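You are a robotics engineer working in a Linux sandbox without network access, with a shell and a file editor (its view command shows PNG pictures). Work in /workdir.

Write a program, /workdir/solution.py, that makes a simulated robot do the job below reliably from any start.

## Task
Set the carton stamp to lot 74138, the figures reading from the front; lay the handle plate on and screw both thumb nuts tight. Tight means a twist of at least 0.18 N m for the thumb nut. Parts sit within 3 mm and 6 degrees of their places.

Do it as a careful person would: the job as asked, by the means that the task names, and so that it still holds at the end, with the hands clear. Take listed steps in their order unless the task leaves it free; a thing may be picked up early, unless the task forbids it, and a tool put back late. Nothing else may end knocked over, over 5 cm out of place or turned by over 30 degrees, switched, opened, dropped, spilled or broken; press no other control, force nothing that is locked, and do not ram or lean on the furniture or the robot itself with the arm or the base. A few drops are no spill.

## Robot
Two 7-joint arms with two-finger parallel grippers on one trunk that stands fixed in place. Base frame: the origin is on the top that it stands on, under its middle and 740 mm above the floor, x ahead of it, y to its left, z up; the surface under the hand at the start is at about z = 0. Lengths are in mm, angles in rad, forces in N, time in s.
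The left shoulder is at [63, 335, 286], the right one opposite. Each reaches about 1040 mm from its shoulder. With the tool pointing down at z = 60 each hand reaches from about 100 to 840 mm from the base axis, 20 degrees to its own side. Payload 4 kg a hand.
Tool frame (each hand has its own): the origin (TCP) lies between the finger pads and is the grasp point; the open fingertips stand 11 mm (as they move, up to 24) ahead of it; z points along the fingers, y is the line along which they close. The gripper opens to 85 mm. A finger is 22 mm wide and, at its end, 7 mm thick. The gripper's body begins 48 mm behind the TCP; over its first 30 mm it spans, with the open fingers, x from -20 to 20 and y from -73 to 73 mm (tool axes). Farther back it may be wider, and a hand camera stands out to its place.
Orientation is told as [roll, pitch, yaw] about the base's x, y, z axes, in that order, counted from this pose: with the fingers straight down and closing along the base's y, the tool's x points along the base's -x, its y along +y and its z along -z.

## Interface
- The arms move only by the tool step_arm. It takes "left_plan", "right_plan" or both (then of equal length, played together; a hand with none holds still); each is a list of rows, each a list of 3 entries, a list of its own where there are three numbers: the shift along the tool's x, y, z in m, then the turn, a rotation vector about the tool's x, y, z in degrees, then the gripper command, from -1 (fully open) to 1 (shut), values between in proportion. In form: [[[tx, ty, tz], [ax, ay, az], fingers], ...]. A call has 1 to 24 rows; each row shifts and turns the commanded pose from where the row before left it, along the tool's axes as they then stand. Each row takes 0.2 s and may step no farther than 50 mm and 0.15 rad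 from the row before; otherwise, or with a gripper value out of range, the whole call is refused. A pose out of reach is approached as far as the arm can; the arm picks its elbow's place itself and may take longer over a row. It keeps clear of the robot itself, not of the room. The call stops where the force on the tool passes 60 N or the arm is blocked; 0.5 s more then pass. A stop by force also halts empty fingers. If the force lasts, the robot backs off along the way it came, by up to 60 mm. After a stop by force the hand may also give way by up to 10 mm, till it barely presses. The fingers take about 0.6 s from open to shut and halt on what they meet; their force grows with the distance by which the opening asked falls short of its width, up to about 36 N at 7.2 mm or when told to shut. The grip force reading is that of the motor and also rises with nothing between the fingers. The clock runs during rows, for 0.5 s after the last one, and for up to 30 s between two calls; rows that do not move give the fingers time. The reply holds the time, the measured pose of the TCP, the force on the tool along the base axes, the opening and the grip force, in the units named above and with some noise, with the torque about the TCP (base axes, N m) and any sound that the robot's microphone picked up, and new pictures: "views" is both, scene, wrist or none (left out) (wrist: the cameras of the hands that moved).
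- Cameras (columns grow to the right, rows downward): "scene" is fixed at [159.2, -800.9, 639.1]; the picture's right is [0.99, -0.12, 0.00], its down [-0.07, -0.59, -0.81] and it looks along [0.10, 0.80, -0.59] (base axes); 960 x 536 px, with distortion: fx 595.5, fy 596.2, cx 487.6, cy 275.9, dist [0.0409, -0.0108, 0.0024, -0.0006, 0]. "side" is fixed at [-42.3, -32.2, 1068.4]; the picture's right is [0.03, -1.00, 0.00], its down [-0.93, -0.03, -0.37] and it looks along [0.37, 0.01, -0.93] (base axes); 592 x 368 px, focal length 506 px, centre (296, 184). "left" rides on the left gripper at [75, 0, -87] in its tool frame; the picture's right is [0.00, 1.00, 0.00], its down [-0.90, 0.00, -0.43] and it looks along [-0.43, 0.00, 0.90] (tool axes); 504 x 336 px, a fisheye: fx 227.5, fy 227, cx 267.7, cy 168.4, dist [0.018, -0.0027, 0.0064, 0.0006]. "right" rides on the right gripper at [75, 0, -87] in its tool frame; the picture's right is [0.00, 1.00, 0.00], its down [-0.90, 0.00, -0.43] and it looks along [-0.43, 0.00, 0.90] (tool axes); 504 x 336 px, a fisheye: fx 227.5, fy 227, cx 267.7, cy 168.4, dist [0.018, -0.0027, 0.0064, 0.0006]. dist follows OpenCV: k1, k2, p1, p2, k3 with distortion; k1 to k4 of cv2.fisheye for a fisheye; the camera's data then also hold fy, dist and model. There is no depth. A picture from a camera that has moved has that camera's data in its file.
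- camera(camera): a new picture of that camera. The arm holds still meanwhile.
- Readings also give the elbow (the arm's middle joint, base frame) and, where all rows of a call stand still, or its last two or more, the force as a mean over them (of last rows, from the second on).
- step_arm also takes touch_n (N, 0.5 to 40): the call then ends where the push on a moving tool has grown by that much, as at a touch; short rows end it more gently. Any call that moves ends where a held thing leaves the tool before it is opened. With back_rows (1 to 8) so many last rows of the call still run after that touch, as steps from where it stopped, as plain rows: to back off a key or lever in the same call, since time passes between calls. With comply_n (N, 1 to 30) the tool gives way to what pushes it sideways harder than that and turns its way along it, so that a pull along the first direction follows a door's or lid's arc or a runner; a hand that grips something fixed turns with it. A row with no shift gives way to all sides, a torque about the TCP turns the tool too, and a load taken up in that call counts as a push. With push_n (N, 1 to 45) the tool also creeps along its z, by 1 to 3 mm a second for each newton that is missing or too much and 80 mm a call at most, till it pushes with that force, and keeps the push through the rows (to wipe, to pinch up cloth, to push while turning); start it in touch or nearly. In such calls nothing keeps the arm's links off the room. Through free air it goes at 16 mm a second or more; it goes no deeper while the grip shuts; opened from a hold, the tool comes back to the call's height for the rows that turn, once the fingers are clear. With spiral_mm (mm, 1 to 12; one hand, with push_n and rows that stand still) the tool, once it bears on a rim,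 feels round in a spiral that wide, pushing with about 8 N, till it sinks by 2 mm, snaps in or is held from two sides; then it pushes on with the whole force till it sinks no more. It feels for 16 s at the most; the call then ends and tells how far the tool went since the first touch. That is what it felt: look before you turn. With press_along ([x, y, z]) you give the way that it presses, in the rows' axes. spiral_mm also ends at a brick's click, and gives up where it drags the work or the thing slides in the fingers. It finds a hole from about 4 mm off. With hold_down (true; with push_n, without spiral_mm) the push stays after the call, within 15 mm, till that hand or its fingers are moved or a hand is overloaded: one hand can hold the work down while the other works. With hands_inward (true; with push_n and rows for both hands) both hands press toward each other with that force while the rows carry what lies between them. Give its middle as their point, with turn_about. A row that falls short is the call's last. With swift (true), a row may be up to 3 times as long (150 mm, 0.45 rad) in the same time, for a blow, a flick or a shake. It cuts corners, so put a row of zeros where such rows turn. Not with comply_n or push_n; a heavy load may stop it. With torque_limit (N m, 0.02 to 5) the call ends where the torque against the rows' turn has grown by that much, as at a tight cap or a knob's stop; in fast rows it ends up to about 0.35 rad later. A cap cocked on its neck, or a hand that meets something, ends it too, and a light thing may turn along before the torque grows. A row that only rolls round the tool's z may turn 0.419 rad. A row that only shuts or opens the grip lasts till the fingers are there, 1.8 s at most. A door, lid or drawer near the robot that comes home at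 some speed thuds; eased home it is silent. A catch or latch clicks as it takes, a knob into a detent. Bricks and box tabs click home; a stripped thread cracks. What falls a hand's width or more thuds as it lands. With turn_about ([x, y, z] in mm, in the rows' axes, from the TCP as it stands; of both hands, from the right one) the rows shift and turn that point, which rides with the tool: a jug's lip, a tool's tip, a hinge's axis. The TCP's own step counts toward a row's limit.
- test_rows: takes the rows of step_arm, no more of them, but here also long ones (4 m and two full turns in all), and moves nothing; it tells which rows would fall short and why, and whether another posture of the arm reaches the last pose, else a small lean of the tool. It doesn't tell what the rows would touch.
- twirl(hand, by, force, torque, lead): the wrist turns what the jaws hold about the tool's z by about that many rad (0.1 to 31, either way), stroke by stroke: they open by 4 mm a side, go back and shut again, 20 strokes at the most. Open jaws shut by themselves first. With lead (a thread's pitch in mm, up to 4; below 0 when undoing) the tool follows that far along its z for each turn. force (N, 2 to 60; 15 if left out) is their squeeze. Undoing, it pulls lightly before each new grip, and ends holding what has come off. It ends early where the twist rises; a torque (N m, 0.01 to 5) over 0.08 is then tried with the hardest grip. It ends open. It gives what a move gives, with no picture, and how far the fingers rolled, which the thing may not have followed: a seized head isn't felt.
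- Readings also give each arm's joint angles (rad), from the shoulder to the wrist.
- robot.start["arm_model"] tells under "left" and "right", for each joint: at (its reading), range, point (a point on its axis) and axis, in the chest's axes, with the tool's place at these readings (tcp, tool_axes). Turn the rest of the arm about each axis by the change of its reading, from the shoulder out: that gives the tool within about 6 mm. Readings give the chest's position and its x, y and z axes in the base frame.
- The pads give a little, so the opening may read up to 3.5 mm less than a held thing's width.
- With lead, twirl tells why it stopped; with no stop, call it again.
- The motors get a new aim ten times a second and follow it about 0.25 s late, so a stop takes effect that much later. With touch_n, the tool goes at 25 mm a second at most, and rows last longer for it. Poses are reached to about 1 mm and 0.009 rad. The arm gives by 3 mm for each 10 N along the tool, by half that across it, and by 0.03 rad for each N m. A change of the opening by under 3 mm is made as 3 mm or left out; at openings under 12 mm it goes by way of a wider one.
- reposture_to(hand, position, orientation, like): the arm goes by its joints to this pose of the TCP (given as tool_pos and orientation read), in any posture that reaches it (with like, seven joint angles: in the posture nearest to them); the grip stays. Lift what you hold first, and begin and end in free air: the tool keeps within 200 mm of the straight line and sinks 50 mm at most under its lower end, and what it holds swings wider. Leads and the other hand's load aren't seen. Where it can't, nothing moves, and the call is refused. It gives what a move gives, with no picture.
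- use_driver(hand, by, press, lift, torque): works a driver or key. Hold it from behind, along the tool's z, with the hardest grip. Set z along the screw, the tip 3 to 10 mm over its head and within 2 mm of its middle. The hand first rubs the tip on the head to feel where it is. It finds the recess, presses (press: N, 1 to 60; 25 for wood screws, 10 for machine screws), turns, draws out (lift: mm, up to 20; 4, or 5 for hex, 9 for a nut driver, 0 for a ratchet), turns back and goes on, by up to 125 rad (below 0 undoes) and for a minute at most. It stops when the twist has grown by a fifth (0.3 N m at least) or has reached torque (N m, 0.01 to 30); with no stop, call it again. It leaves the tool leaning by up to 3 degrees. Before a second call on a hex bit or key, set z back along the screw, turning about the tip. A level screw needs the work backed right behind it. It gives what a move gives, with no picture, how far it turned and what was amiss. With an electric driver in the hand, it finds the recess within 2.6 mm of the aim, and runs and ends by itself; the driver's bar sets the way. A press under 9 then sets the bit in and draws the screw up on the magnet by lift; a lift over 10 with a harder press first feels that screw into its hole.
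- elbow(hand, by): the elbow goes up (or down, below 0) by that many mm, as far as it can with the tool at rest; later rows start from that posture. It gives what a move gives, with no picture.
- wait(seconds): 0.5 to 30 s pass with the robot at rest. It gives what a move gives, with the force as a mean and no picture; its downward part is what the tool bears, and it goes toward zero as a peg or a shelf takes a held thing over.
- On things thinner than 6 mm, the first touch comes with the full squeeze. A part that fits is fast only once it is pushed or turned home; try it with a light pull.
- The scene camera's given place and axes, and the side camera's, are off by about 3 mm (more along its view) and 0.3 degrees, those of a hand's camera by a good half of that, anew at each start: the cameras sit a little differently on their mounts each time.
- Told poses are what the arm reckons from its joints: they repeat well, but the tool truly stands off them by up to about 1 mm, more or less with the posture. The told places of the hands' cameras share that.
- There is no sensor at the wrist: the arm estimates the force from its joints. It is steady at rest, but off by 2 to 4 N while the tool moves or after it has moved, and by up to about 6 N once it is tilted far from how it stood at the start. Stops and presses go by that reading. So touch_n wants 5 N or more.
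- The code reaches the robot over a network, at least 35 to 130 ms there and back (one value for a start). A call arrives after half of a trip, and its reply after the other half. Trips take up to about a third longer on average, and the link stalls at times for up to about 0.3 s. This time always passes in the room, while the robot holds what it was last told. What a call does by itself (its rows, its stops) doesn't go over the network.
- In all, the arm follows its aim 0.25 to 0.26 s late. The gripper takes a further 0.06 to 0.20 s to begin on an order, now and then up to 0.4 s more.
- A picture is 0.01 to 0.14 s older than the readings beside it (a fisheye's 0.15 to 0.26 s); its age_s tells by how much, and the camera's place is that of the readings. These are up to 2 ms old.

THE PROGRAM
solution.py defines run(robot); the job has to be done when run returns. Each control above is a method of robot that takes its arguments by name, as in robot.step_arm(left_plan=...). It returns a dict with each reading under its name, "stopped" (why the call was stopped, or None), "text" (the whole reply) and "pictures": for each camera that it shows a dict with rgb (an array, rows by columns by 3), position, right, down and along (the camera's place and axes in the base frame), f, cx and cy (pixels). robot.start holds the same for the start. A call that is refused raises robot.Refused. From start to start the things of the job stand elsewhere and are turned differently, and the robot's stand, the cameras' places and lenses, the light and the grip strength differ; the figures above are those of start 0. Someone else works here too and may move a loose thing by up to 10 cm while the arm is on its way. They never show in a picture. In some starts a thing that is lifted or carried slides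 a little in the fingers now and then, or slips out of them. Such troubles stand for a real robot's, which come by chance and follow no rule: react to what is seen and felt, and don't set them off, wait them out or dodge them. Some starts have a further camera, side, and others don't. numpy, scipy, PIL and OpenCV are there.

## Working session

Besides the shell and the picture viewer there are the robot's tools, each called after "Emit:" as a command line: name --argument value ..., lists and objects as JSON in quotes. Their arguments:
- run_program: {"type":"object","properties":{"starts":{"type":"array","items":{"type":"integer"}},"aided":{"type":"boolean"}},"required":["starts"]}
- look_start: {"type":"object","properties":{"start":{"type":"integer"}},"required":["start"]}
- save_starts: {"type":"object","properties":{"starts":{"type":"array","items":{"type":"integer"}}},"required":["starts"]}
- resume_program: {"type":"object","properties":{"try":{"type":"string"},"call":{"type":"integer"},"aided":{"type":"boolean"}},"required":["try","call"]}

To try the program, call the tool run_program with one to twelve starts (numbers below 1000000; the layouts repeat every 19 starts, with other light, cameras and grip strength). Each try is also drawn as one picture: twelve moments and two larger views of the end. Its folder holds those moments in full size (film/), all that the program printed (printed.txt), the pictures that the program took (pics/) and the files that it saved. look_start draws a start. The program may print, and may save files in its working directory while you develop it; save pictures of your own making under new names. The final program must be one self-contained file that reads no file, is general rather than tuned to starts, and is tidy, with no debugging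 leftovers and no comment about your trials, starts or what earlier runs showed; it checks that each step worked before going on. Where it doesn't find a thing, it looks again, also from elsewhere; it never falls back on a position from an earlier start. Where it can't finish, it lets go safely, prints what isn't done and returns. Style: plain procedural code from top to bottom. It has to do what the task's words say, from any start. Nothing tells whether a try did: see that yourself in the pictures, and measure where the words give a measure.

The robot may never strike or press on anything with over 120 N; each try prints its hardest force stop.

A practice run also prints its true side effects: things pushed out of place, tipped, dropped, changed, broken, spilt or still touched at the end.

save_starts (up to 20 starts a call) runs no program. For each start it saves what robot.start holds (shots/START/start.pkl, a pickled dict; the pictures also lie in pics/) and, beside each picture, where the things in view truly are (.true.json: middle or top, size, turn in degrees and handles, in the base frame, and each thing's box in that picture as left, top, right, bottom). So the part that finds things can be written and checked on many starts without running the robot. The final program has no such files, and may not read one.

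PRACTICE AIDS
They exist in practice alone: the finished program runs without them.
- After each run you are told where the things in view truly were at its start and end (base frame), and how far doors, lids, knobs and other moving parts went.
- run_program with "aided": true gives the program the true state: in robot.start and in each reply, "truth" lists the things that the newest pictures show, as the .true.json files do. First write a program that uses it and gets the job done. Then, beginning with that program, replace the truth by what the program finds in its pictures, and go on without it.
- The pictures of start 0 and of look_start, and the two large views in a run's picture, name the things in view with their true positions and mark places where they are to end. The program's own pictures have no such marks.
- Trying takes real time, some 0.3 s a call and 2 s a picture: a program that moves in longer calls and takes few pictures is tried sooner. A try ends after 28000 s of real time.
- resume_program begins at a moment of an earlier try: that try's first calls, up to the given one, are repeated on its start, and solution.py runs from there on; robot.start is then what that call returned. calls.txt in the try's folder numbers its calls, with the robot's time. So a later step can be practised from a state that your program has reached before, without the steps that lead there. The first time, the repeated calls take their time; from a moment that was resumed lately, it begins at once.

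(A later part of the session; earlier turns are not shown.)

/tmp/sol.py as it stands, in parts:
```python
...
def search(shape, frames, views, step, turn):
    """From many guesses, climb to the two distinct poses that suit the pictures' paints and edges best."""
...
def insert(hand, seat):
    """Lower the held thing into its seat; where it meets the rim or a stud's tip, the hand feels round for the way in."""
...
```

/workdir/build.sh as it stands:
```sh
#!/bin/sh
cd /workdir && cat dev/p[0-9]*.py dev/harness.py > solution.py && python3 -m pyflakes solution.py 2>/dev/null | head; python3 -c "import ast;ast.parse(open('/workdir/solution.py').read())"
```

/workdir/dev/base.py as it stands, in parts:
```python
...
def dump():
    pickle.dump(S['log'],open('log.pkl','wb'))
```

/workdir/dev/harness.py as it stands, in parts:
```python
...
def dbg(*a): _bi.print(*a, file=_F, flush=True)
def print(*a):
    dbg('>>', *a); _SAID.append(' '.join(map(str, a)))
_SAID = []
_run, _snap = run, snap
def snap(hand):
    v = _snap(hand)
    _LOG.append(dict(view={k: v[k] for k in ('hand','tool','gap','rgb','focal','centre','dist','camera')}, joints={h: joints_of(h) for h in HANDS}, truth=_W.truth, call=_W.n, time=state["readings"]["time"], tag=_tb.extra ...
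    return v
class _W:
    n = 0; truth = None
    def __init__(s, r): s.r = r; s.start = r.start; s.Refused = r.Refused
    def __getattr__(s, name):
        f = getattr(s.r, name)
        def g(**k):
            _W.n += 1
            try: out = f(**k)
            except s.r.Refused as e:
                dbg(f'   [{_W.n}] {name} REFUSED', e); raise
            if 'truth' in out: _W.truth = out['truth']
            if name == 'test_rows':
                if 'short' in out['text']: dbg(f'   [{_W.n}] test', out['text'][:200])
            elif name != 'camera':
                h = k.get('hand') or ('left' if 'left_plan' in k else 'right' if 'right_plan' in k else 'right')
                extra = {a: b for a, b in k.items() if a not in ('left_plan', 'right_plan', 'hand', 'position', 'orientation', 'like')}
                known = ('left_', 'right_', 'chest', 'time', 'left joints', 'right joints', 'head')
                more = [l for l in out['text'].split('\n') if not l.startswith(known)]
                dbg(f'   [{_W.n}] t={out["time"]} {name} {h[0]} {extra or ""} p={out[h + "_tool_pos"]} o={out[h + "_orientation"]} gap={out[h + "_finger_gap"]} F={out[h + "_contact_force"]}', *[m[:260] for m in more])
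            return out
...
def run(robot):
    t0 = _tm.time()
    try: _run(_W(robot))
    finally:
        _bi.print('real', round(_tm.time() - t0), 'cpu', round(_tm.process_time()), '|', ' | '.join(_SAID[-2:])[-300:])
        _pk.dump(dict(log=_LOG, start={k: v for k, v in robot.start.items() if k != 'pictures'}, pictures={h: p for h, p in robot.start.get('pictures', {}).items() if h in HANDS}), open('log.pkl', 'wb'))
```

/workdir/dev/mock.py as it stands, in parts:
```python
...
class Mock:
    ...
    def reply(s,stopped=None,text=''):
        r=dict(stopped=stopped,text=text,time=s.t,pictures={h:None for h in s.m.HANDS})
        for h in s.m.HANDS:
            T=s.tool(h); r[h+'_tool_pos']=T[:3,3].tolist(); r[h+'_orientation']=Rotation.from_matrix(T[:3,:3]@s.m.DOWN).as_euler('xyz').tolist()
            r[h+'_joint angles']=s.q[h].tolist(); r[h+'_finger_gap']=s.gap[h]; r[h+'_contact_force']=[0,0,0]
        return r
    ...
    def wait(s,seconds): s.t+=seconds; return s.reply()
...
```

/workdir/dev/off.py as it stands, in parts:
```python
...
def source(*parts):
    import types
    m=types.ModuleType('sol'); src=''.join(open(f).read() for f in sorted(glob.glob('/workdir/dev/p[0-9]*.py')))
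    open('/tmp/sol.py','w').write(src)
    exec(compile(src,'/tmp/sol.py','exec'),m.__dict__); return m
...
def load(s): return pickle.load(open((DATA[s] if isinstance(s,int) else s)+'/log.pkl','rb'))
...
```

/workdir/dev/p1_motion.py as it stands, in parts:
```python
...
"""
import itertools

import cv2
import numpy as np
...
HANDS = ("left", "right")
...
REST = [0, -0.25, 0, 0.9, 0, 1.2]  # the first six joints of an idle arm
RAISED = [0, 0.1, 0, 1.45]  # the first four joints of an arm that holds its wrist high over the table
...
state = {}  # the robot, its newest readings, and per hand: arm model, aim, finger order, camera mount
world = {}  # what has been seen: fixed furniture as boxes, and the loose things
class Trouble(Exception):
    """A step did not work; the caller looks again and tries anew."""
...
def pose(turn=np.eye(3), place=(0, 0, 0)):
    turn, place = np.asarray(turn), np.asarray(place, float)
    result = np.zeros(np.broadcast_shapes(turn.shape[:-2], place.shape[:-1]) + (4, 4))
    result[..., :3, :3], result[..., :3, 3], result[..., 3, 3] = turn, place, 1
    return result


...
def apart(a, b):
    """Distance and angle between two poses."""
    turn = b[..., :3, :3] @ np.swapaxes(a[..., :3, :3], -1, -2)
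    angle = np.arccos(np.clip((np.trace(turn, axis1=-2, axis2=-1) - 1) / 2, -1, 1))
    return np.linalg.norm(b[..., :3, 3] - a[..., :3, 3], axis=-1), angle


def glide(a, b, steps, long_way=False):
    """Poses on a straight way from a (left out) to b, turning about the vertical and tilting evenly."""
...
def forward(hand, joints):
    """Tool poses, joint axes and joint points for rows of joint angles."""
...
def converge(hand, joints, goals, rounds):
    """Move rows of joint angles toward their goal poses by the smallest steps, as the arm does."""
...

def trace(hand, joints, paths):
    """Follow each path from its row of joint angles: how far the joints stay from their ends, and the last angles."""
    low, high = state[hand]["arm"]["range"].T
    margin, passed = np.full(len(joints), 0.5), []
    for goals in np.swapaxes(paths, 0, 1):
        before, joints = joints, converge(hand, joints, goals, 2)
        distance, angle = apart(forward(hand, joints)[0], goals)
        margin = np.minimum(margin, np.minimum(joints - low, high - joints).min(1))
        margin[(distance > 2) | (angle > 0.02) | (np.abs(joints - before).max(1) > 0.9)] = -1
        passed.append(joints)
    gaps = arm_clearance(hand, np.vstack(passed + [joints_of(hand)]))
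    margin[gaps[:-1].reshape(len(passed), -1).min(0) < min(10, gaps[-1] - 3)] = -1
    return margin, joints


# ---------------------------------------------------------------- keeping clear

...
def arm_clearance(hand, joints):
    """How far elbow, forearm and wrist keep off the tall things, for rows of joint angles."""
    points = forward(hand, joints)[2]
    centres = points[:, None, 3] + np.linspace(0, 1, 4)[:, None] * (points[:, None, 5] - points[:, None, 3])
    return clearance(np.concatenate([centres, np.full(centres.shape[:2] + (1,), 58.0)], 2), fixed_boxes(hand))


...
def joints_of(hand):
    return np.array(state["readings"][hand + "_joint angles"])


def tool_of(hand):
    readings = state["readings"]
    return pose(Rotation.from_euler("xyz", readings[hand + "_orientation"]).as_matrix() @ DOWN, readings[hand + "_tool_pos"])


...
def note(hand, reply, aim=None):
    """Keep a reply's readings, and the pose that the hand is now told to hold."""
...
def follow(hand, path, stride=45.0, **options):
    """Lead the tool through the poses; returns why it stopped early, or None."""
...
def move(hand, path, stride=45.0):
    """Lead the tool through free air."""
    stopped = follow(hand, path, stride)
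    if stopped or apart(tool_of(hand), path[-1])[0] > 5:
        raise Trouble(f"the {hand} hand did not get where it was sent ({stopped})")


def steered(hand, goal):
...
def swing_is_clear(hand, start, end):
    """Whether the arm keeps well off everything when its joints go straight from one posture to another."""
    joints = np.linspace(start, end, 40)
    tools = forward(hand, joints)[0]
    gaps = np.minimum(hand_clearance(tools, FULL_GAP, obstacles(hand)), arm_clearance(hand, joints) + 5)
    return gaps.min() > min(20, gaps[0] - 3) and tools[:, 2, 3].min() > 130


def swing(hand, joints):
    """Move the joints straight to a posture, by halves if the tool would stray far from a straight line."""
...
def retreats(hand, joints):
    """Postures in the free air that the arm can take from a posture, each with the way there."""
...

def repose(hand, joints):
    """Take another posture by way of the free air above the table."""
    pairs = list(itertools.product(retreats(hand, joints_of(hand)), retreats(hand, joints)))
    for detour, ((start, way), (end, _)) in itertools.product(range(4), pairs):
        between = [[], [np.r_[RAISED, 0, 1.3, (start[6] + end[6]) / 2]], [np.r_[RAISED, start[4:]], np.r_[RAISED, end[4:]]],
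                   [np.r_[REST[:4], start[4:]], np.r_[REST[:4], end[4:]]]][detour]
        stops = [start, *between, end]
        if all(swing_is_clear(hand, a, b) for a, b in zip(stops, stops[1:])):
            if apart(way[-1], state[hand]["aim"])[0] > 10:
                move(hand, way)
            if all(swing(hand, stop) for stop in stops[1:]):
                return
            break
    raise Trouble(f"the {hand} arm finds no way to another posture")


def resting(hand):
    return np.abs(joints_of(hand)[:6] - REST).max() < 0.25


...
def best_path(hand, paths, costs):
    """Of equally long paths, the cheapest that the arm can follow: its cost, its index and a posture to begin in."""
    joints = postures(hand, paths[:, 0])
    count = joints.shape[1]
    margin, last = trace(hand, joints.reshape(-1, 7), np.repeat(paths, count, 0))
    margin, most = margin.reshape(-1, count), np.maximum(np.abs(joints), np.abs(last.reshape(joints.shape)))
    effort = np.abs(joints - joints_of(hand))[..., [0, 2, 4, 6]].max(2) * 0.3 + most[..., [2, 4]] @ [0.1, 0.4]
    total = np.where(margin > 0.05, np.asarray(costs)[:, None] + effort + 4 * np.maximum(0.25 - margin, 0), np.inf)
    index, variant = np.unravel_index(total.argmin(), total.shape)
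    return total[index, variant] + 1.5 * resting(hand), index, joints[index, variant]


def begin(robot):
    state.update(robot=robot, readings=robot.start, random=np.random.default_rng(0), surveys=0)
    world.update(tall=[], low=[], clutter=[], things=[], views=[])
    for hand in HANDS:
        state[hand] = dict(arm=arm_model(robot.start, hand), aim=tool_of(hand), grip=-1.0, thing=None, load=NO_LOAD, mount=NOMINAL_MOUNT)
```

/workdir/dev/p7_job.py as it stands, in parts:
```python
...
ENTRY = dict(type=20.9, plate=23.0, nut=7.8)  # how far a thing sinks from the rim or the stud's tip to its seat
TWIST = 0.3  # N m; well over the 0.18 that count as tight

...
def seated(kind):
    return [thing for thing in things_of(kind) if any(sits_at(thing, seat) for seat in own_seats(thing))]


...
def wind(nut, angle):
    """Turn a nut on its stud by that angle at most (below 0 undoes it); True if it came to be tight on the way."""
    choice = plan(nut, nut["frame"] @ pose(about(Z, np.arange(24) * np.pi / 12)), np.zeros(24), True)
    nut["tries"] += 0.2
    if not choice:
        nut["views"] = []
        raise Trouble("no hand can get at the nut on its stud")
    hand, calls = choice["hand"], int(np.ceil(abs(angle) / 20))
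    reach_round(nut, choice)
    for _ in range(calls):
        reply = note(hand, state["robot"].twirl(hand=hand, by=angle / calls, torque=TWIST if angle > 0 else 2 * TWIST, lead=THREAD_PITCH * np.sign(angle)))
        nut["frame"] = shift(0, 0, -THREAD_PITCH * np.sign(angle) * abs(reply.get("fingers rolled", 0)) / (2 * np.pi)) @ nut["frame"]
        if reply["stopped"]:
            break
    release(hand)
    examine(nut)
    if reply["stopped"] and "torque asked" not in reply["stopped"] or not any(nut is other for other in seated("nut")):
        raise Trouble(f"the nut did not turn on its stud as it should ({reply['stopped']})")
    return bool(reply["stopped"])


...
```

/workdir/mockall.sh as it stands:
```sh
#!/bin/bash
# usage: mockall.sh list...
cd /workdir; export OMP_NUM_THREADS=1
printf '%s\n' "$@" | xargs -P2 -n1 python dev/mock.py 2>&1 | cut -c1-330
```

```bash
cd /workdir && python - <<'EOF'
import pickle,numpy as np,re
np.set_printoptions(precision=3,suppress=True,linewidth=170)
for s in (0,1,2,13,16,17):
    L=pickle.load(open(f'runs/011_start{s}/log.pkl','rb'))['log']
    lines=[l for l in open(f'runs/011_start{s}/debug.txt') if re.match(r'\s+\[\d+\] t=',l)]
    for i,l in enumerate(lines):
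        if 'twirl' in l and 'twirl' not in lines[i-1]:
            j=i
            while j+1<len(lines) and 'twirl' in lines[j+1]: j+=1
            n=int(re.search(r'\[(\d+)\]',l).group(1)); h='left' if 'twirl l' in l else 'right'
            yaw=lambda l:float(re.search(r'o=\[[^,]+,[^,]+, ([^\]]+)\]',l).group(1))
            b=[e for e in L if e['call']<n][-1]; a=[e for e in L if e['call']>n][:1]
            print(s,h,'j7 before',b['joints'][h][6],'yaw',yaw(lines[i-1]),'->',yaw(lines[j]),'j7 est',round(b['joints'][h][6]+(yaw(lines[j])-yaw(lines[i-1])+np.pi)%(2*np.pi)-np.pi,2),'next',a and (a[0]['call']-n,a[0]['joints'][h]))
EOF
sed -n 600,613p runs/011_start1/debug.txt | cut -c1-250
```

```text
0 right j7 before 1.11 yaw -1.04 -> 0.517 j7 est 2.67 next (7, array([ 1.246,  0.787,  0.785,  1.508, -0.607,  1.098, -2.421]))
0 right j7 before -1.134 yaw 2.363 -> -0.085 j7 est -3.58 next []
1 left j7 before 1.183 yaw 1.038 -> -1.594 j7 est -1.45 next (7, array([ 0.206,  0.745, -1.126,  1.934,  0.812,  1.005,  2.473]))
1 right j7 before 1.592 yaw -0.791 -> -0.194 j7 est 2.19 next []
2 right j7 before -0.576 yaw -2.613 -> 0.695 j7 est -3.55 next (7, array([ 1.728,  0.639,  0.922,  1.868, -0.625,  0.951, -2.616]))
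2 right j7 before 1.489 yaw -0.787 -> -0.009 j7 est 2.27 next []
13 left j7 before -0.052 yaw 2.354 -> -1.67 j7 est 2.21 next (7, array([-0.101,  0.681, -1.257,  2.152,  0.833,  0.948,  2.018]))
13 left j7 before -0.024 yaw 1.829 -> -1.489 j7 est 2.94 next (7, array([ 0.372,  0.808, -1.066,  1.765,  0.803,  1.075,  2.461]))
13 left j7 before 0.531 yaw 1.304 -> 1.593 j7 est 0.82 next (6, array([ 0.827,  0.48 , -0.403,  1.958,  0.272,  0.759,  0.182]))
13 left j7 before 0.581 yaw 1.562 -> 0.504 j7 est -0.48 next (6, array([ 0.197,  0.586, -0.759,  1.918,  0.529,  0.848,  1.384]))
13 left j7 before -0.473 yaw 2.874 -> 2.47 j7 est -0.88 next (6, array([ 0.463,  0.265, -0.075,  2.274,  0.033,  0.604, -0.042]))
13 left j7 before -0.562 yaw 2.611 -> 2.347 j7 est -0.83 next (6, array([ 0.782,  0.454, -0.14 ,  1.953,  0.091,  0.744, -0.449]))
13 left j7 before -0.974 yaw -2.882 -> -3.11 j7 est -1.2 next (6, array([ 0.834,  0.325, -0.176,  2.185,  0.099,  0.635, -0.555]))
16 left j7 before -0.787 yaw 2.88 -> -1.834 j7 est 0.78 next (7, array([ 0.098,  0.73 , -1.302,  2.142,  0.878,  0.988,  2.285]))
16 left j7 before -1.672 yaw -2.62 -> -1.674 j7 est -0.73 next (7, array([ 0.763,  0.887, -0.972,  1.522,  0.773,  1.155,  2.3  ]))
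16 left j7 before 0.384 yaw 1.571 -> -0.908 j7 est -2.1 next (6, array([-0.04 ,  0.609, -1.094,  2.115,  0.737,  0.86 ,  2.162]))
16 left j7 before 0.805 yaw 0.782 -> 0.34 j7 est 0.36 next (6, array([ 0.724,  0.813, -0.663,  1.428,  0.529,  1.084,  1.136]))
16 left j7 before 0.342 yaw 1.567 -> 1.41 j7 est 0.19 next (6, array([ 0.386,  0.419, -0.471,  2.079,  0.29 ,  0.705,  0.524]))
17 right j7 before -1.578 yaw 2.615 -> 0.686 j7 est -3.51 next (7, array([ 1.25 ,  0.841,  0.726,  1.349, -0.571,  1.157, -2.559]))
17 right j7 before -0.806 yaw 2.882 -> 0.082 j7 est -3.61 next []
   [606] t=919.6 wait r {'seconds': 0.5} p=[443.4, -328.2, 858.7] o=[1.267, -0.412, -1.445] gap=85.1 F=[2.1, -0.8, -2.1]
   [609] t=923.5 step_arm l  p=[358.8, -34.7, 124.5] o=[0.0, -0.005, 0.524] gap=85.1 F=[-0.1, -1.9, -0.7]
   [610] t=924.6 wait r {'seconds': 0.5} p=[443.4, -328.2, 858.7] o=[1.267, -0.412, -1.445] gap=85.1 F=[2.0, -0.9, -2.1]
    agree nut [298.96  10.13  62.63] 0.0 [0.54 0.22]
    agree nut [298.96  10.13  62.63] 0.0 [0.52 0.18]
nut rise 1.425652205449559
direct nut None right 2.1 47.8
   [612] t=926.8 step_arm l  p=[359.4, -33.2, 171.0] o=[-0.004, -0.005, 0.524] gap=85.1 F=[0.9, -2.8, -3.8]
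   [613] t=928.7 reposture_to l  p=[562.6, 98.9, 485.8] o=[-0.59, -0.019, 1.252] gap=85.1 F=[-0.7, -0.5, -1.3]
   [614] t=930.6 reposture_to l  p=[443.6, 329.3, 858.9] o=[-1.281, 0.279, 1.651] gap=85.1 F=[1.6, -0.3, 0.4]
   [615] reposture_to REFUSED it found no way there; nothing moved
>> the right arm finds no way to another posture
nut rise 1.425652205449559
direct nut None right 2.8 47.8
```

```bash
cd /workdir && sed -n 328,337p runs/011_start0/debug.txt | cut -c1-230; echo; sed -n 414,420p runs/011_start1/debug.txt | cut -c1-230; echo; sed -n 476,482p runs/011_start2/debug.txt | cut -c1-230;  echo; sed -n 125,131p runs/011_start16/debug.txt | cut -c1-230
```

```text
   [329] t=424.9 step_arm l {'touch_n': 6} p=[348.1, -18.9, 67.9] o=[-0.002, -0.005, 1.566] gap=25.9 F=[-0.8, 0.0, -0.4] stopped in row 11 (left hand): the force on the tool changed by as much as was asked; the commanded pose now 
  DEPTH type [-0.1  -0.37  9.51]
   [330] t=442.7 step_arm l {'push_n': 8, 'spiral_mm': 3} p=[348.0, -18.3, 58.5] o=[0.009, 0.004, 1.587] gap=25.9 F=[-4.2, -4.6, 7.2] the left tool went since the first touch: [-0.1, 0.2, -0.1]
  DEPTH type [-0.2   0.23  0.11]
   [331] t=444.1 step_arm l  p=[347.8, -18.3, 58.4] o=[0.01, 0.004, 1.587] gap=40.0 F=[-0.9, -0.7, -0.4]
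   [332] t=445.2 step_arm l  p=[349.7, -15.6, 104.3] o=[0.007, -0.003, 1.571] gap=40.0 F=[-0.2, 0.3, -1.6]
>> the left hand did not get where it was sent (None)
   [334] t=446.5 step_arm l  p=[347.3, -23.7, 88.5] o=[0.005, 0.003, 1.573] gap=85.3 F=[-0.9, -0.5, -0.5]
   [335] t=447.6 wait r {'seconds': 0.5} p=[443.7, -328.7, 859.0] o=[-0.763, 1.18, 2.339] gap=85.3 F=[-1.6, 2.4, 0.9]
   [338] t=450.2 step_arm l  p=[356.6, 56.0, 88.3] o=[0.003, -0.002, 2.62] gap=85.3 F=[-1.1, -2.3, -1.5]

    agree type [299.09 -89.94  26.48] 0.0 [0.25 0.57]
    agree type [299.09 -89.94  26.48] 0.0 [0.45 0.67]
figure 3 [0.95 0.83 1.77]
staging plate left 1.2 0.1 1 52.0 32.0 [ 200. -120.   32.] 0.0 [30. 30.]
   [412] t=562.3 step_arm l  p=[244.2, -405.2, 110.1] o=[-0.007, -0.52, -1.927] gap=52.4 F=[2.2, 1.4, 1.0]
>> the left hand did not get where it was sent (None)
staging plate left 1.6 1.1 1 52.0 32.0 [ 200. -100.   32.] 0.0 [30. 30.]

  DEPTH nut [ 0.3  -0.11  7.52]
   [473] t=632.1 step_arm r {'push_n': 8, 'spiral_mm': 3} p=[248.8, 59.3, 88.8] o=[-0.005, 0.002, -2.103] gap=26.0 F=[-5.5, 3.2, 8.9] the right tool went since the first touch: [0.9, -1.0, -0.2]
  DEPTH nut [ 1.2  -1.81  0.22]
   [474] t=633.5 step_arm r  p=[248.7, 59.3, 88.8] o=[-0.003, 0.002, -2.103] gap=42.0 F=[1.6, 0.1, 1.3]
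   [475] t=634.8 step_arm r  p=[253.1, 55.6, 135.5] o=[0.009, 0.002, -2.094] gap=42.0 F=[0.9, -2.1, 0.8]
>> the right hand did not get where it was sent (None)
   [477] t=636.3 step_arm r  p=[251.3, 63.7, 131.0] o=[0.0, -0.002, -2.094] gap=85.2 F=[1.3, -0.4, 1.1]

    agree type [247.78 -61.19  26.54] 0.0 [0.56 0.64]
    agree type [247.78 -61.19  26.54] 0.0 [0.37 0.48]
figure 8 [0.94 0.85 1.13]
direct type 1 right 6.7 45.7
   [119] t=197.3 step_arm r  p=[204.6, 311.4, 110.9] o=[-0.004, -0.002, -1.585] gap=45.8 F=[-0.3, 0.1, 0.2]
>> the right hand did not get where it was sent (None)
direct type 3 right 0.2 45.7
```

```bash
cd /workdir && cat dev/off.py | head -40; cat > /tmp/t13.py <<'EOF'
import sys; sys.path.insert(0,'dev')
from off import *
import re
from scipy.spatial.transform import Rotation
m=source()
for s in (0,1,2,13,16,17):
    D=pickle.load(open(f'runs/011_start{s}/log.pkl','rb')); L=D['log']
    class R: start=D['start']
    m.begin(R)
    lines=[l for l in open(f'runs/011_start{s}/debug.txt') if re.match(r'\s+\[\d+\] t=',l)]
    for i,l in enumerate(lines):
        if 'twirl' in l and 'twirl' not in lines[i+1]:
            n=int(re.search(r'\[(\d+)\]',l).group(1)); h='left' if 'twirl l' in l else 'right'
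            T=m.pose(Rotation.from_euler('xyz',eval(re.search(r'o=(\[.*?\])',l).group(1))).as_matrix()@m.DOWN,eval(re.search(r'p=(\[.*?\])',l).group(1)))
            a=[e for e in L if e['call']>n][:1]
            if a and a[0]['view']['hand']==h:
                q=a[0]['joints'][h]
                for G in m.glide(a[0]['view']['tool'],T,20): q=m.converge(h,q[None],G[None],3)[0]
                print(s,h,n,q)
EOF
python /tmp/t13.py
```

```text
import pickle,glob,sys,numpy as np,cv2,os
np.set_printoptions(precision=2,suppress=True,linewidth=170)
def source(*parts):
    import types
    m=types.ModuleType('sol'); src=''.join(open(f).read() for f in sorted(glob.glob('/workdir/dev/p[0-9]*.py')))
    open('/tmp/sol.py','w').write(src)
    exec(compile(src,'/tmp/sol.py','exec'),m.__dict__); return m
DATA={int(d.split('start')[1]):d for d in sorted(glob.glob('/workdir/runs/00[67]_start*'))}
def load(s): return pickle.load(open((DATA[s] if isinstance(s,int) else s)+'/log.pkl','rb'))
def truths(L):
    T={}
    for e in L['log']:
        for t in e['truth'] or []:
            if 'yaw' in t: T.setdefault((t['name'],tuple(t['centre'])),t)
    return list(T.values())
def sheet(ims,out,cols,labels=None):
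    H=max(i.shape[0] for i in ims);W=max(i.shape[1] for i in ims);o=[]
    for k,i in enumerate(ims):
        if i.ndim==2:i=np.dstack([i]*3)
        i=cv2.copyMakeBorder(np.ascontiguousarray(np.clip(i,0,255).astype(np.uint8)),0,H-i.shape[0]+2,0,W-i.shape[1]+2,0)
        if labels: cv2.putText(i,str(labels[k]),(3,13),0,0.45,(0,255,255),1)
        o.append(i)
    while len(o)%cols:o.append(o[0]*0)
    cv2.imwrite(out,np.vstack([np.hstack(o[i:i+cols]) for i in range(0,len(o),cols)])[:,:,::-1])
def crop(m,v,c,half,size=200):
    eye=v['camera'][:3,3];w=m.unit(np.array(c,float)-eye);r=m.unit(np.cross(v['camera'][:3,1],w));d=np.cross(w,r)
    g=(np.arange(size)+.5)/size*2*half-half
    P=np.array(c)+g[None,:,None]*r+g[:,None,None]*d
    uv=m.project(v,P).astype(np.float32)
    def to(Q):
        Q=np.asarray(Q)-eye;Q=Q/(Q@w)[...,None]*np.linalg.norm(np.array(c)-eye)
        return np.stack([Q@r,Q@d],-1)/(2*half)*size+size/2-.5
    return cv2.remap(v['rgb'],uv[...,0],uv[...,1],cv2.INTER_CUBIC),to
class Fake:
    def __init__(s,start): s.start=start
def mkview(m,e):
    v=e['view']; J=e.get('joints')
    if J is None:
        P=m.postures(v['hand'],v['tool'][None])[0]
        J={v['hand']:P[np.abs(P[:2,[2,4]]).sum(1).argmin()],m.OTHER[v['hand']]:np.array(m.REST+[0])}
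0 right 534 [ 1.47  0.83  0.9   1.69 -0.74  1.01 -2.93]
1 left 601 [ 0.21  0.9  -1.16  1.96  1.    1.01  2.88]
2 right 491 [ 1.73  0.76  0.95  1.88 -0.77  0.93 -2.86]
13 left 416 [-0.11  0.96 -1.38  2.18  1.12  1.09  2.91]
13 left 465 [ 0.39  0.93 -1.09  1.79  0.96  1.07  2.78]
13 left 482 [ 0.77  0.65 -0.36  1.8   0.31  0.76  0.26]
13 left 499 [ 0.21  0.55 -0.71  2.19  0.61  0.62  1.27]
13 left 520 [ 0.66  0.43 -0.1   2.22  0.09  0.5  -0.17]
13 left 537 [ 0.88  0.62 -0.19  1.82  0.17  0.71 -0.37]
13 left 554 [ 0.74  0.43 -0.01  2.22  0.    0.49 -0.78]
16 left 367 [ 0.12  0.95 -1.35  2.17  1.1   1.07  2.89]
16 left 416 [ 0.54  0.96 -1.09  1.71  0.94  1.09  2.88]
16 left 437 [ 0.23  0.71 -1.05  2.19  0.92  0.79  2.15]
16 left 454 [ 0.73  0.76 -0.68  1.73  0.61  0.86  1.11]
16 left 471 [ 0.63  0.48 -0.44  2.2   0.41  0.54  0.36]
17 right 391 [ 1.43  0.86  0.79  1.53 -0.68  1.05 -2.92]
```

```bash
cd /workdir && python - <<'EOF'
p='dev/p1_motion.py'; s=open(p).read()
a=s.index('def trace('); b=s.index('# ---------------------------------------------------------------- keeping clear')
s=s[:a]+'''def leeway(hand, joints):
    """How far each joint is from the nearer end of its range."""
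    low, high = state[hand]["arm"]["range"].T
    return np.minimum(joints - low, high - joints)


def trace(hand, joints, paths):
    """Follow each path from its row of joint angles: how far the joints stay from their ends, and the last angles.

    A joint that starts at its end counts as being a little way off it."""
    margin, passed, credit = np.full(len(joints), 0.5), [], np.maximum(0.07 - leeway(hand, joints), 0)
    for goals in np.swapaxes(paths, 0, 1):
        before, joints = joints, converge(hand, joints, goals, 2)
        distance, angle = apart(forward(hand, joints)[0], goals)
        margin = np.minimum(margin, (leeway(hand, joints) + credit).min(1))
        margin[(distance > 2) | (angle > 0.02) | (np.abs(joints - before).max(1) > 0.9)] = -1
        passed.append(joints)
    gaps = arm_clearance(hand, np.vstack(passed + [joints_of(hand)]))
    margin[gaps[:-1].reshape(len(passed), -1).min(0) < min(10, gaps[-1] - 3)] = -1
    return margin, joints


'''+s[b:]
s=s.replace('''    margin, most = margin.reshape(-1, count), np.maximum(np.abs(joints), np.abs(last.reshape(joints.shape)))
''','''    margin = np.minimum(margin.reshape(-1, count), leeway(hand, joints).min(2))
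    most = np.maximum(np.abs(joints), np.abs(last.reshape(joints.shape)))
''')
s=s.replace('''    stopped = follow(hand, path, stride)
    if stopped or apart(tool_of(hand), path[-1])[0] > 5:
''','''    stopped = follow(hand, path, stride)
    if not stopped and apart(tool_of(hand), path[-1])[0] > 4:
        note(hand, state["robot"].wait(seconds=1), path[-1])
    if stopped or apart(tool_of(hand), path[-1])[0] > 8:
''')
a=s.index('def repose('); b=s.index('def resting(')
s=s[:a]+'''def swings_to(hand, joints, first):
    """A retreat and the postures to swing through from there to that of another retreat, trying one kind of detour first."""
    pairs = list(itertools.product(retreats(hand, joints_of(hand)), retreats(hand, joints)))
    for detour, ((start, way), (end, _)) in itertools.product(np.roll(range(4), -first), pairs):
        between = [[], [np.r_[RAISED, 0, 1.3, (start[6] + end[6]) / 2]], [np.r_[RAISED, start[4:]], np.r_[RAISED, end[4:]]],
                   [np.r_[REST[:4], start[4:]], np.r_[REST[:4], end[4:]]]][detour]
        stops = [start, *between, end]
        if all(swing_is_clear(hand, a, b) for a, b in zip(stops, stops[1:])):
            return way, stops[1:]
    raise Trouble(f"the {hand} arm finds no way to another posture")


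def repose(hand, joints):
    """Take another posture by way of the free air above the table."""
    for first in range(4):
        way, stops = swings_to(hand, joints, first)
        if apart(way[-1], state[hand]["aim"])[0] > 10:
            move(hand, way)
        if all(swing(hand, stop) for stop in stops):
            return
    raise Trouble(f"the {hand} arm does not swing to another posture")


'''+s[b:]
open(p,'w').write(s)

p='dev/harness.py'; s=open(p).read()
s=s.replace('''    dbg('>>', *a); _SAID.append(' '.join(map(str, a)))
''','''    dbg('>>', *a); _SAID.append(' '.join(map(str, a)))
    if _SAID.count(_SAID[-1]) < 3 and 'holder' in world: _STATES.append(_freeze(_SAID[-1]))
_STATES = []
def _freeze(why):
    import copy
    def slim(v): return {k: v[k] for k in ('hand','tool','gap','camera')}
    w = {k: v for k, v in world.items() if k not in ('views', 'things')}
    w['things'] = [dict(t, views=[slim(v) for v in t['views']]) for t in world['things']]; w['views'] = []
    st = {h: dict(state[h], thing=state[h]['thing'] and dict(state[h]['thing'], views=[])) for h in HANDS}
    return copy.deepcopy(dict(why=why, call=_W.n, world=w, hands=st, readings={k: v for k, v in state['readings'].items() if k not in ('pictures', 'truth')}))
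_keep_at = keep_at
def keep_at(step, tries):
    def logged():
        _STATES.append(_freeze('step')); return step()
    return _keep_at(logged, tries)
''')
s=s.replace("dbg(f'   [{_W.n}] {name} REFUSED', e); raise","dbg(f'   [{_W.n}] {name} REFUSED', e, *([k, joints_of(k['hand'])] if 'hand' in k else [])); raise")
s=s.replace('''*[m[:260] for m in more])''','''*[m[:260] for m in more], *([np.array(out[h + '_joint angles'])] if name in ('twirl', 'reposture_to') else []))''')
s=s.replace("_pk.dump(dict(log=_LOG,","_pk.dump(dict(states=_STATES, log=_LOG,")
open(p,'w').write(s)
EOF
grep -h "in hand\|DEPTH" runs/011_start*/debug.txt | awk '{print $1,$2,$3}' | sort | uniq -c | sort -rn | head -3; grep -h "DEPTH\|spiral" runs/011_start{0,1,2,13,16,17}/debug.txt | sed 's/.*push_n.*first touch/   spiral/' | cut -c1-60 | paste -sd' ' | fold -w 250
```

```text
    134 in hand type
     42 in hand nut
     27 in hand plate
  DEPTH type [-0.03 -0.18  0.54]   DEPTH type [-0.03 -0.18  0.54]   DEPTH type [-0.54  0.1   0.25]   DEPTH type [-0.54  0.1   0.25]   DEPTH type [ 0.28  0.37 10.23]    spiral: [1.4, 0.1, -9.5] stopped in row 2 (left hand): it   DEPTH type [1.68 0.67 
0.43]   DEPTH type [-0.1  -0.37  9.51]    spiral: [-0.1, 0.2, -0.1]   DEPTH type [-0.2   0.23  0.11]   DEPTH type [-0.23 -0.1  10.86]    spiral: [0.7, 0.2, -10.4] stopped in row 2 (right hand):    DEPTH type [0.87 0.3  0.16]   DEPTH plate [-0.   -0.3
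8 -0.02]   DEPTH plate [-0.   -0.38 -0.02]   DEPTH nut [ 0.1  -0.02  0.59]   DEPTH nut [ 0.1  -0.02  0.59]   DEPTH nut [0.48 0.26 8.3 ]    spiral: [-1.9, -0.5, -7.9] stopped in row 2 (right hand):   DEPTH nut [-1.22 -0.24  0.2 ]   DEPTH type [-0.54  
0.13  0.28]   DEPTH type [-0.54  0.13  0.28]   DEPTH type [-0.11 -0.34  0.66]   DEPTH type [-0.11 -0.34  0.66]   DEPTH type [-0.2  -0.41 18.59]    spiral: [0.6, -0.1, -18.5] stopped in row 2 (right hand):   DEPTH type [ 0.5  -0.71 -0.31]   DEPTH type
 [-0.14 -0.16 22.86]    spiral: [1.0, -0.9, -20.0] stopped in row 2 (right hand):   DEPTH type [ 1.06 -1.36  2.36]   DEPTH type [ 0.76 -0.94 19.39]    spiral: [0.1, 0.6, 0.1]   DEPTH type [ 0.76 -0.34 -0.01]   DEPTH plate [-0.17 -0.55  0.57]   DEPTH 
plate [-0.17 -0.55  0.57]   DEPTH nut [-0.94  0.37 -0.35]   DEPTH nut [-0.94  0.37 -0.35]   DEPTH nut [ 0.7  -0.11  7.76]    spiral: [-1.9, -0.1, -7.8] stopped in row 2 (right hand):   DEPTH nut [-1.1  -0.11  0.16]   DEPTH type [ 0.04 -0.04  0.28]   
DEPTH type [ 0.04 -0.04  0.28]   DEPTH type [0.37 0.35 2.5 ]   DEPTH type [0.37 0.35 2.5 ]   DEPTH type [-0.03  0.4   0.31]   DEPTH type [-0.03  0.4   0.31]   DEPTH type [-0.39  0.01  1.33]   DEPTH type [-0.39  0.01  1.33]   DEPTH type [ 0.32 -1.19  
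0.38]   DEPTH type [ 0.32 -1.19  0.38]   DEPTH plate [-0.61  1.1   0.42]   DEPTH plate [-0.61  1.1   0.42]   DEPTH nut [ 0.3  -0.11  7.52]    spiral: [0.9, -1.0, -0.2]   DEPTH nut [ 1.2  -1.81  0.22]   DEPTH nut [ 0.24 -0.58 -0.04]   DEPTH nut [ 0.24
 -0.58 -0.04]   DEPTH type [-0.22 -0.06  0.19]   DEPTH type [-0.22 -0.06  0.19]   DEPTH type [-0.09  0.21  0.5 ]   DEPTH type [-0.09  0.21  0.5 ]   DEPTH type [ 0.19 -0.29  0.07]   DEPTH type [ 0.19 -0.29  0.07]   DEPTH type [-0.11  0.26  0.38]   DEP
TH type [-0.11  0.26  0.38]   DEPTH type [0.43 0.03 1.04]   DEPTH type [0.43 0.03 1.04]   DEPTH plate [ 0.05 -0.12  0.05]   DEPTH plate [ 0.05 -0.12  0.05]   DEPTH nut [0.1  0.55 0.63]   DEPTH nut [0.1  0.55 0.63]   DEPTH nut [-0.24 -0.14  8.11]    s
piral: [0.2, -0.1, -7.4] stopped in row 2 (left hand): i   DEPTH nut [ 0.16 -0.34  0.41]   DEPTH type [-0.19  0.59 19.3 ]    spiral: [-0.6, 0.0, -0.1]   DEPTH type [-0.69  0.19 -0.2 ]   DEPTH type [ 0.06 -0.09  0.24]   DEPTH type [ 0.06 -0.09  0.24] 
  DEPTH type [0.13 0.03 0.07]   DEPTH type [0.13 0.03 0.07]   DEPTH type [ 0.53 -0.05  0.26]   DEPTH type [ 0.53 -0.05  0.26]   DEPTH type [ 0.15  0.3  11.01]    spiral: [1.5, -1.0, -10.7] stopped in row 2 (right hand):   DEPTH type [ 1.75 -0.5   0.2
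1]   DEPTH plate [ 0.07 -0.6   0.74]   DEPTH plate [ 0.07 -0.6   0.74]   DEPTH nut [ 0.26  0.37 -0.08]   DEPTH nut [ 0.26  0.37 -0.08]   DEPTH nut [ 0.05 -0.11 -0.19]   DEPTH nut [ 0.05 -0.11 -0.19]   DEPTH type [-0.16 -0.04  0.18]   DEPTH type [-0.1
6 -0.04  0.18]   DEPTH type [0.69 0.41 9.59]    spiral: [-2.4, 1.0, 0.4] stopped in row 2 (left hand): it   DEPTH type [-1.51  1.01  0.39]   DEPTH type [-0.53 -0.    0.28]   DEPTH type [-0.53 -0.    0.28]   DEPTH type [ 0.08 -0.04  0.22]   DEPTH type
 [ 0.08 -0.04  0.22]   DEPTH type [-0.61  0.25 19.55]    spiral: [0.4, 0.2, -0.2]   DEPTH type [ 0.09  0.25 -0.55]   DEPTH plate [ 0.43 -0.01  0.82]   DEPTH plate [ 0.43 -0.01  0.82]   DEPTH nut [-0.28 -0.24  0.31]   DEPTH nut [-0.28 -0.24  0.31]   D
EPTH nut [-0.36 -0.63 -0.15]   DEPTH nut [-0.36 -0.63 -0.15]
```

```bash
cd /workdir && python - <<'EOF'
p='dev/p7_job.py'; s=open(p).read()
s=s.replace('''    if reply["stopped"] and "torque asked" not in reply["stopped"] or not any(nut is other for other in seated("nut")):
        raise Trouble(f"the nut did not turn on its stud as it should ({reply['stopped']})")
    return bool(reply["stopped"])
''','''    told = re.search(r"about ([\\d.]+) N m", reply["stopped"] or "")
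    tight = "torque asked" in (reply["stopped"] or "") or bool(told) and float(told[1]) > 1.2 * TIGHT
    if reply["stopped"] and not tight or not any(nut is other for other in seated("nut")):
        raise Trouble(f"the nut did not turn on its stud as it should ({reply['stopped']})")
    return tight
''')
s=s.replace("TWIST = 0.3  # N m; well over the 0.18 that count as tight","TIGHT, TWIST = 0.18, 0.3  # N m: the twist that counts as tight, and the one that is given")
open(p,'w').write(s)
p='dev/p1_motion.py'; s=open(p).read()
s=s.replace("import itertools\n","import itertools\nimport re\n",1)
open(p,'w').write(s)
EOF
sed -i 's/gap={out\[h + "_finger_gap"\]} F=/gap={out[h + "_finger_gap"]} g={out[h + "_grasp_force"]} F=/' dev/harness.py; ./build.sh && ./mockall.sh 9 2
```

```text
9 ran done 8 sim773 cpu19 {'swing': 17, 'snap': 96, 'step': 210} ['The stamp is set to lot 74138, with both nuts tight.']
2 ran done 8 sim858 cpu30 {'swing': 16, 'snap': 117, 'step': 267} ['HIT-8.3@[401. 482. 330.]', 'The stamp is set to lot 74138, with both nuts tight.']
```

Emit:
run_program --starts '[3,4,5,6,17,18]' --aided true

```text
start 3: the program ran to its end; ended at 1154 s after 600 calls; force stops 0; side effects: none; picture: runs/012_start3/film.png
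truly, at the start (base frame, mm): figure seven type middle [303.0, 338.0, 10.0], turned 102.0 degrees; figure four type middle [205.0, 263.0, 20.0], turned 173.0 degrees; figure one type middle [374.0, 75.0, 10.0], turned -127.0 degrees; figure three type middle [248.0, 160.0, 31.0], turned -90.0 degrees; figure eight type middle [248.0, 110.0, 31.0], turned -90.0 degrees; handle plate middle [335.0, -351.0, 50.0], turned -96.0 degrees; thumb nut middle [226.0, -261.0, 11.0], turned -35.0 degrees; thumb nut middle [228.0, -433.0, 16.0], turned -98.0 degrees; stamp leaflet middle [509.0, -99.0, 133.0], turned -87.0 degrees; type holder middle [298.0, -70.0, 41.0], turned -90.0 degrees; setting cradle middle [298.0, -70.0, 12.0], turned -90.0 degrees; figure zero type middle [318.0, 260.0, 31.0], turned -90.0 degrees; figure two type middle [318.0, 110.0, 31.0], turned -90.0 degrees; figure five type middle [248.0, 210.0, 31.0], turned -90.0 degrees; type rack middle [283.0, 185.0, 11.0], turned -90.0 degrees; stamp parts board middle [300.0, -347.0, 9.0], turned -96.0 degrees
truly, at the end (base frame, mm): figure seven type middle [298.0, -27.0, 26.0], turned -90.0 degrees; figure four type middle [298.0, -48.0, 26.0], turned -90.0 degrees; figure one type middle [298.0, -69.0, 26.0], turned -90.0 degrees; figure three type middle [298.0, -91.0, 27.0], turned -91.0 degrees; figure eight type middle [298.0, -112.0, 27.0], turned -90.0 degrees; handle plate middle [298.0, -69.0, 78.0], turned -90.0 degrees; thumb nut middle [297.0, -150.0, 61.0], turned -79.0 degrees; thumb nut middle [298.0, 10.0, 61.0], turned -179.0 degrees
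real 1502 cpu 137 | the right hand cannot bring the nut where it is wanted | The stamp is set to lot 74138, with both nuts tight.

start 4: the program ran to its end; ended at 1270 s after 712 calls; force stops 0; side effects: none; picture: runs/012_start4/film.png
truly, at the start (base frame, mm): figure seven type middle [268.0, 260.0, 31.0], turned -90.0 degrees; figure four type middle [268.0, 210.0, 31.0], turned -90.0 degrees; figure one type middle [143.0, 312.0, 13.0], turned -75.0 degrees; figure three type middle [328.0, 152.0, 10.0], turned 70.0 degrees; figure eight type middle [203.0, 113.0, 20.0], turned 90.0 degrees; handle plate middle [331.0, -442.0, 17.0], turned 58.0 degrees; thumb nut middle [219.0, -253.0, 16.0], turned 78.0 degrees; thumb nut middle [181.0, -378.0, 16.0], turned 21.0 degrees; stamp leaflet middle [496.0, -85.0, 133.0], turned -97.0 degrees; type holder middle [248.0, -20.0, 41.0], turned -90.0 degrees; figure zero type middle [268.0, 310.0, 31.0], turned -90.0 degrees; setting cradle middle [248.0, -20.0, 12.0], turned -90.0 degrees; figure two type middle [268.0, 160.0, 31.0], turned -90.0 degrees; figure five type middle [198.0, 260.0, 31.0], turned -90.0 degrees; type rack middle [233.0, 235.0, 11.0], turned -90.0 degrees; stamp parts board middle [248.0, -313.0, 9.0], turned -88.0 degrees
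truly, at the end (base frame, mm): figure seven type middle [248.0, 22.0, 27.0], turned -90.0 degrees; figure four type middle [248.0, 1.0, 27.0], turned -90.0 degrees; figure one type middle [248.0, -20.0, 27.0], turned -89.0 degrees; figure three type middle [248.0, -41.0, 26.0], turned -89.0 degrees; figure eight type middle [249.0, -62.0, 26.0], turned -89.0 degrees; handle plate middle [248.0, -20.0, 78.0], turned 90.0 degrees; thumb nut middle [248.0, 60.0, 62.0], turned 83.0 degrees; thumb nut middle [249.0, -100.0, 61.0], turned -48.0 degrees
real 1622 cpu 153 | the nut did not turn on its stud as it should (it turns too hard, or the strokes slip, at about 0.19 N m) | The stamp is set to lot 74138, with both nuts tight.

start 5: the program ran to its end; ended at 1281 s after 696 calls; force stops 0; side effects: none; picture: runs/012_start5/film.png
truly, at the start (base frame, mm): figure seven type middle [318.0, 210.0, 31.0], turned -90.0 degrees; figure four type middle [360.0, 106.0, 20.0], turned 6.0 degrees; figure one type middle [234.0, 355.0, 13.0], turned -11.0 degrees; figure three type middle [388.0, 130.0, 13.0], turned -79.0 degrees; figure eight type middle [152.0, 119.0, 10.0], turned 168.0 degrees; handle plate middle [328.0, -382.0, 48.0], turned 109.0 degrees; thumb nut middle [246.0, -313.0, 16.0], turned -59.0 degrees; thumb nut middle [255.0, -372.0, 16.0], turned -172.0 degrees; stamp leaflet middle [513.0, 61.0, 133.0], turned -95.0 degrees; type holder middle [298.0, -70.0, 41.0], turned -90.0 degrees; figure zero type middle [318.0, 260.0, 31.0], turned -90.0 degrees; setting cradle middle [298.0, -70.0, 12.0], turned -90.0 degrees; figure two type middle [318.0, 110.0, 31.0], turned -90.0 degrees; figure five type middle [248.0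, 210.0, 31.0], turned -90.0 degrees; type rack middle [283.0, 185.0, 11.0], turned -90.0 degrees; stamp parts board middle [287.0, -310.0, 9.0], turned -90.0 degrees
truly, at the end (base frame, mm): figure seven type middle [297.0, -29.0, 26.0], turned -89.0 degrees; figure four type middle [297.0, -50.0, 26.0], turned -89.0 degrees; figure one type middle [297.0, -71.0, 26.0], turned -89.0 degrees; figure three type middle [298.0, -92.0, 27.0], turned -89.0 degrees; figure eight type middle [298.0, -112.0, 27.0], turned -89.0 degrees; handle plate middle [297.0, -70.0, 78.0], turned 91.0 degrees; thumb nut middle [296.0, 10.0, 61.0], turned -144.0 degrees; thumb nut middle [298.0, -150.0, 61.0], turned -139.0 degrees
real 1604 cpu 144 | the type does not go into its seat | The stamp is set to lot 74138, with both nuts tight.

start 6: the program ran to its end; ended at 2316 s after 1421 calls; force stops 0; side effects: none; picture: runs/012_start6/film.png
truly, at the start (base frame, mm): figure seven type middle [478.0, 196.0, 20.0], turned -77.0 degrees; figure four type middle [461.0, 150.0, 10.0], turned 76.0 degrees; figure one type middle [298.0, 260.0, 31.0], turned -90.0 degrees; figure three type middle [223.0, 270.0, 10.0], turned -34.0 degrees; figure eight type middle [298.0, 110.0, 31.0], turned -90.0 degrees; handle plate middle [255.0, -480.0, 15.0], turned -179.0 degrees; thumb nut middle [333.0, -362.0, 16.0], turned -145.0 degrees; thumb nut middle [294.0, -237.0, 16.0], turned -171.0 degrees; figure zero type middle [368.0, 260.0, 31.0], turned -90.0 degrees; stamp leaflet middle [589.0, -54.0, 133.0], turned -85.0 degrees; figure two type middle [368.0, 110.0, 31.0], turned -90.0 degrees; figure five type middle [298.0, 210.0, 31.0],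 turned -90.0 degrees; type rack middle [333.0, 185.0, 11.0], turned -90.0 degrees; type holder middle [348.0, -70.0, 41.0], turned -90.0 degrees; setting cradle middle [348.0, -70.0, 12.0], turned -90.0 degrees; stamp parts board middle [338.0, -321.0, 9.0], turned -91.0 degrees
truly, at the end (base frame, mm): figure four type middle [461.0, 150.0, 10.0], turned 76.0 degrees; figure one type middle [348.0, -69.0, 27.0], turned -91.0 degrees; figure three type middle [347.0, -91.0, 27.0], turned -91.0 degrees; figure eight type middle [348.0, -112.0, 27.0], turned -90.0 degrees; handle plate middle [348.0, -69.0, 78.0], turned -91.0 degrees; thumb nut middle [348.0, 10.0, 61.0], turned 109.0 degrees; thumb nut middle [347.0, -150.0, 62.0], turned -59.0 degrees
real 2881 cpu 347 | a type is missing; looking over the table again | The stamp is set to lot 74138, with both nuts tight.

start 17: the program ran to its end; ended at 990 s after 506 calls; force stops 0; side effects: none; picture: runs/012_start17/film.png
truly, at the start (base frame, mm): figure seven type middle [373.0, 320.0, 31.0], turned -95.0 degrees; figure four type middle [443.0, 275.0, 10.0], turned 147.0 degrees; figure one type middle [308.0, 376.0, 31.0], turned -95.0 degrees; figure three type middle [299.0, 276.0, 31.0], turned -95.0 degrees; figure eight type middle [294.0, 227.0, 31.0], turned -95.0 degrees; handle plate middle [392.0, -307.0, 50.0], turned -91.0 degrees; thumb nut middle [348.0, -168.0, 16.0], turned -95.0 degrees; thumb nut middle [414.0, -163.0, 16.0], turned 162.0 degrees; type holder middle [348.0, 30.0, 41.0], turned -90.0 degrees; setting cradle middle [348.0, 30.0, 12.0], turned -90.0 degrees; stamp leaflet middle [573.0, 137.0, 133.0], turned -86.0 degrees;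 figure zero type middle [377.0, 369.0, 31.0], turned -95.0 degrees; figure two type middle [364.0, 220.0, 31.0], turned -95.0 degrees; figure five type middle [303.0, 326.0, 31.0], turned -95.0 degrees; stamp parts board middle [341.0, -261.0, 9.0], turned -93.0 degrees; type rack middle [336.0, 298.0, 11.0], turned -95.0 degrees
truly, at the end (base frame, mm): figure seven type middle [347.0, 72.0, 26.0], turned -90.0 degrees; figure four type middle [347.0, 51.0, 27.0], turned -90.0 degrees; figure one type middle [347.0, 30.0, 27.0], turned -90.0 degrees; figure three type middle [347.0, 9.0, 27.0], turned -90.0 degrees; figure eight type middle [347.0, -12.0, 27.0], turned -90.0 degrees; handle plate middle [348.0, 30.0, 78.0], turned -90.0 degrees; thumb nut middle [347.0, 110.0, 61.0], turned 160.0 degrees; thumb nut middle [347.0, -50.0, 62.0], turned -90.0 degrees
real 1304 cpu 122 | The stamp is set to lot 74138, with both nuts tight.

start 18: the program ran to its end; ended at 3155 s after 1813 calls; force stops 0; side effects: stamp cradle was pushed out of place; picture: runs/012_start18/film.png
truly, at the start (base frame, mm): figure seven type middle [320.0, 207.0, 31.0], turned -89.0 degrees; figure four type middle [149.0, 241.0, 10.0], turned 168.0 degrees; figure one type middle [266.0, 354.0, 10.0], turned 73.0 degrees; figure three type middle [251.0, 156.0, 31.0], turned -89.0 degrees; figure eight type middle [252.0, 106.0, 31.0], turned -89.0 degrees; handle plate middle [324.0, -415.0, 50.0], turned 79.0 degrees; thumb nut middle [267.0, -316.0, 16.0], turned -156.0 degrees; thumb nut middle [201.0, -409.0, 8.0], turned -177.0 degrees; stamp leaflet middle [532.0, -7.0, 133.0], turned -101.0 degrees; figure zero type middle [319.0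, 257.0, 31.0], turned -89.0 degrees; type holder middle [298.0, -70.0, 41.0], turned -90.0 degrees; setting cradle middle [298.0, -70.0, 12.0], turned -90.0 degrees; figure two type middle [322.0, 107.0, 31.0], turned -89.0 degrees; figure five type middle [250.0, 206.0, 31.0], turned -89.0 degrees; type rack middle [285.0, 181.0, 11.0], turned -89.0 degrees; stamp parts board middle [303.0, -373.0, 9.0], turned -97.0 degrees
truly, at the end (base frame, mm): figure seven type middle [299.0, -27.0, 20.0], turned -89.0 degrees; figure four type middle [134.0, 280.0, 10.0], turned -166.0 degrees; figure one type middle [293.0, 484.0, 10.0], turned -154.0 degrees; figure three type middle [300.0, -91.0, 20.0], turned -89.0 degrees; figure eight type middle [300.0, -111.0, 20.0], turned -90.0 degrees; handle plate middle [199.0, -59.0, 32.0], turned 91.0 degrees; thumb nut middle [267.0, -316.0, 16.0], turned -156.0 degrees; thumb nut middle [201.0, -409.0, 8.0], turned -177.0 degrees
real 3864 cpu 878 | the left arm finds no way to another posture | Not done: set the types to 74138; lay the handle plate on; screw the thumb nuts on; tighten the thumb nuts
```

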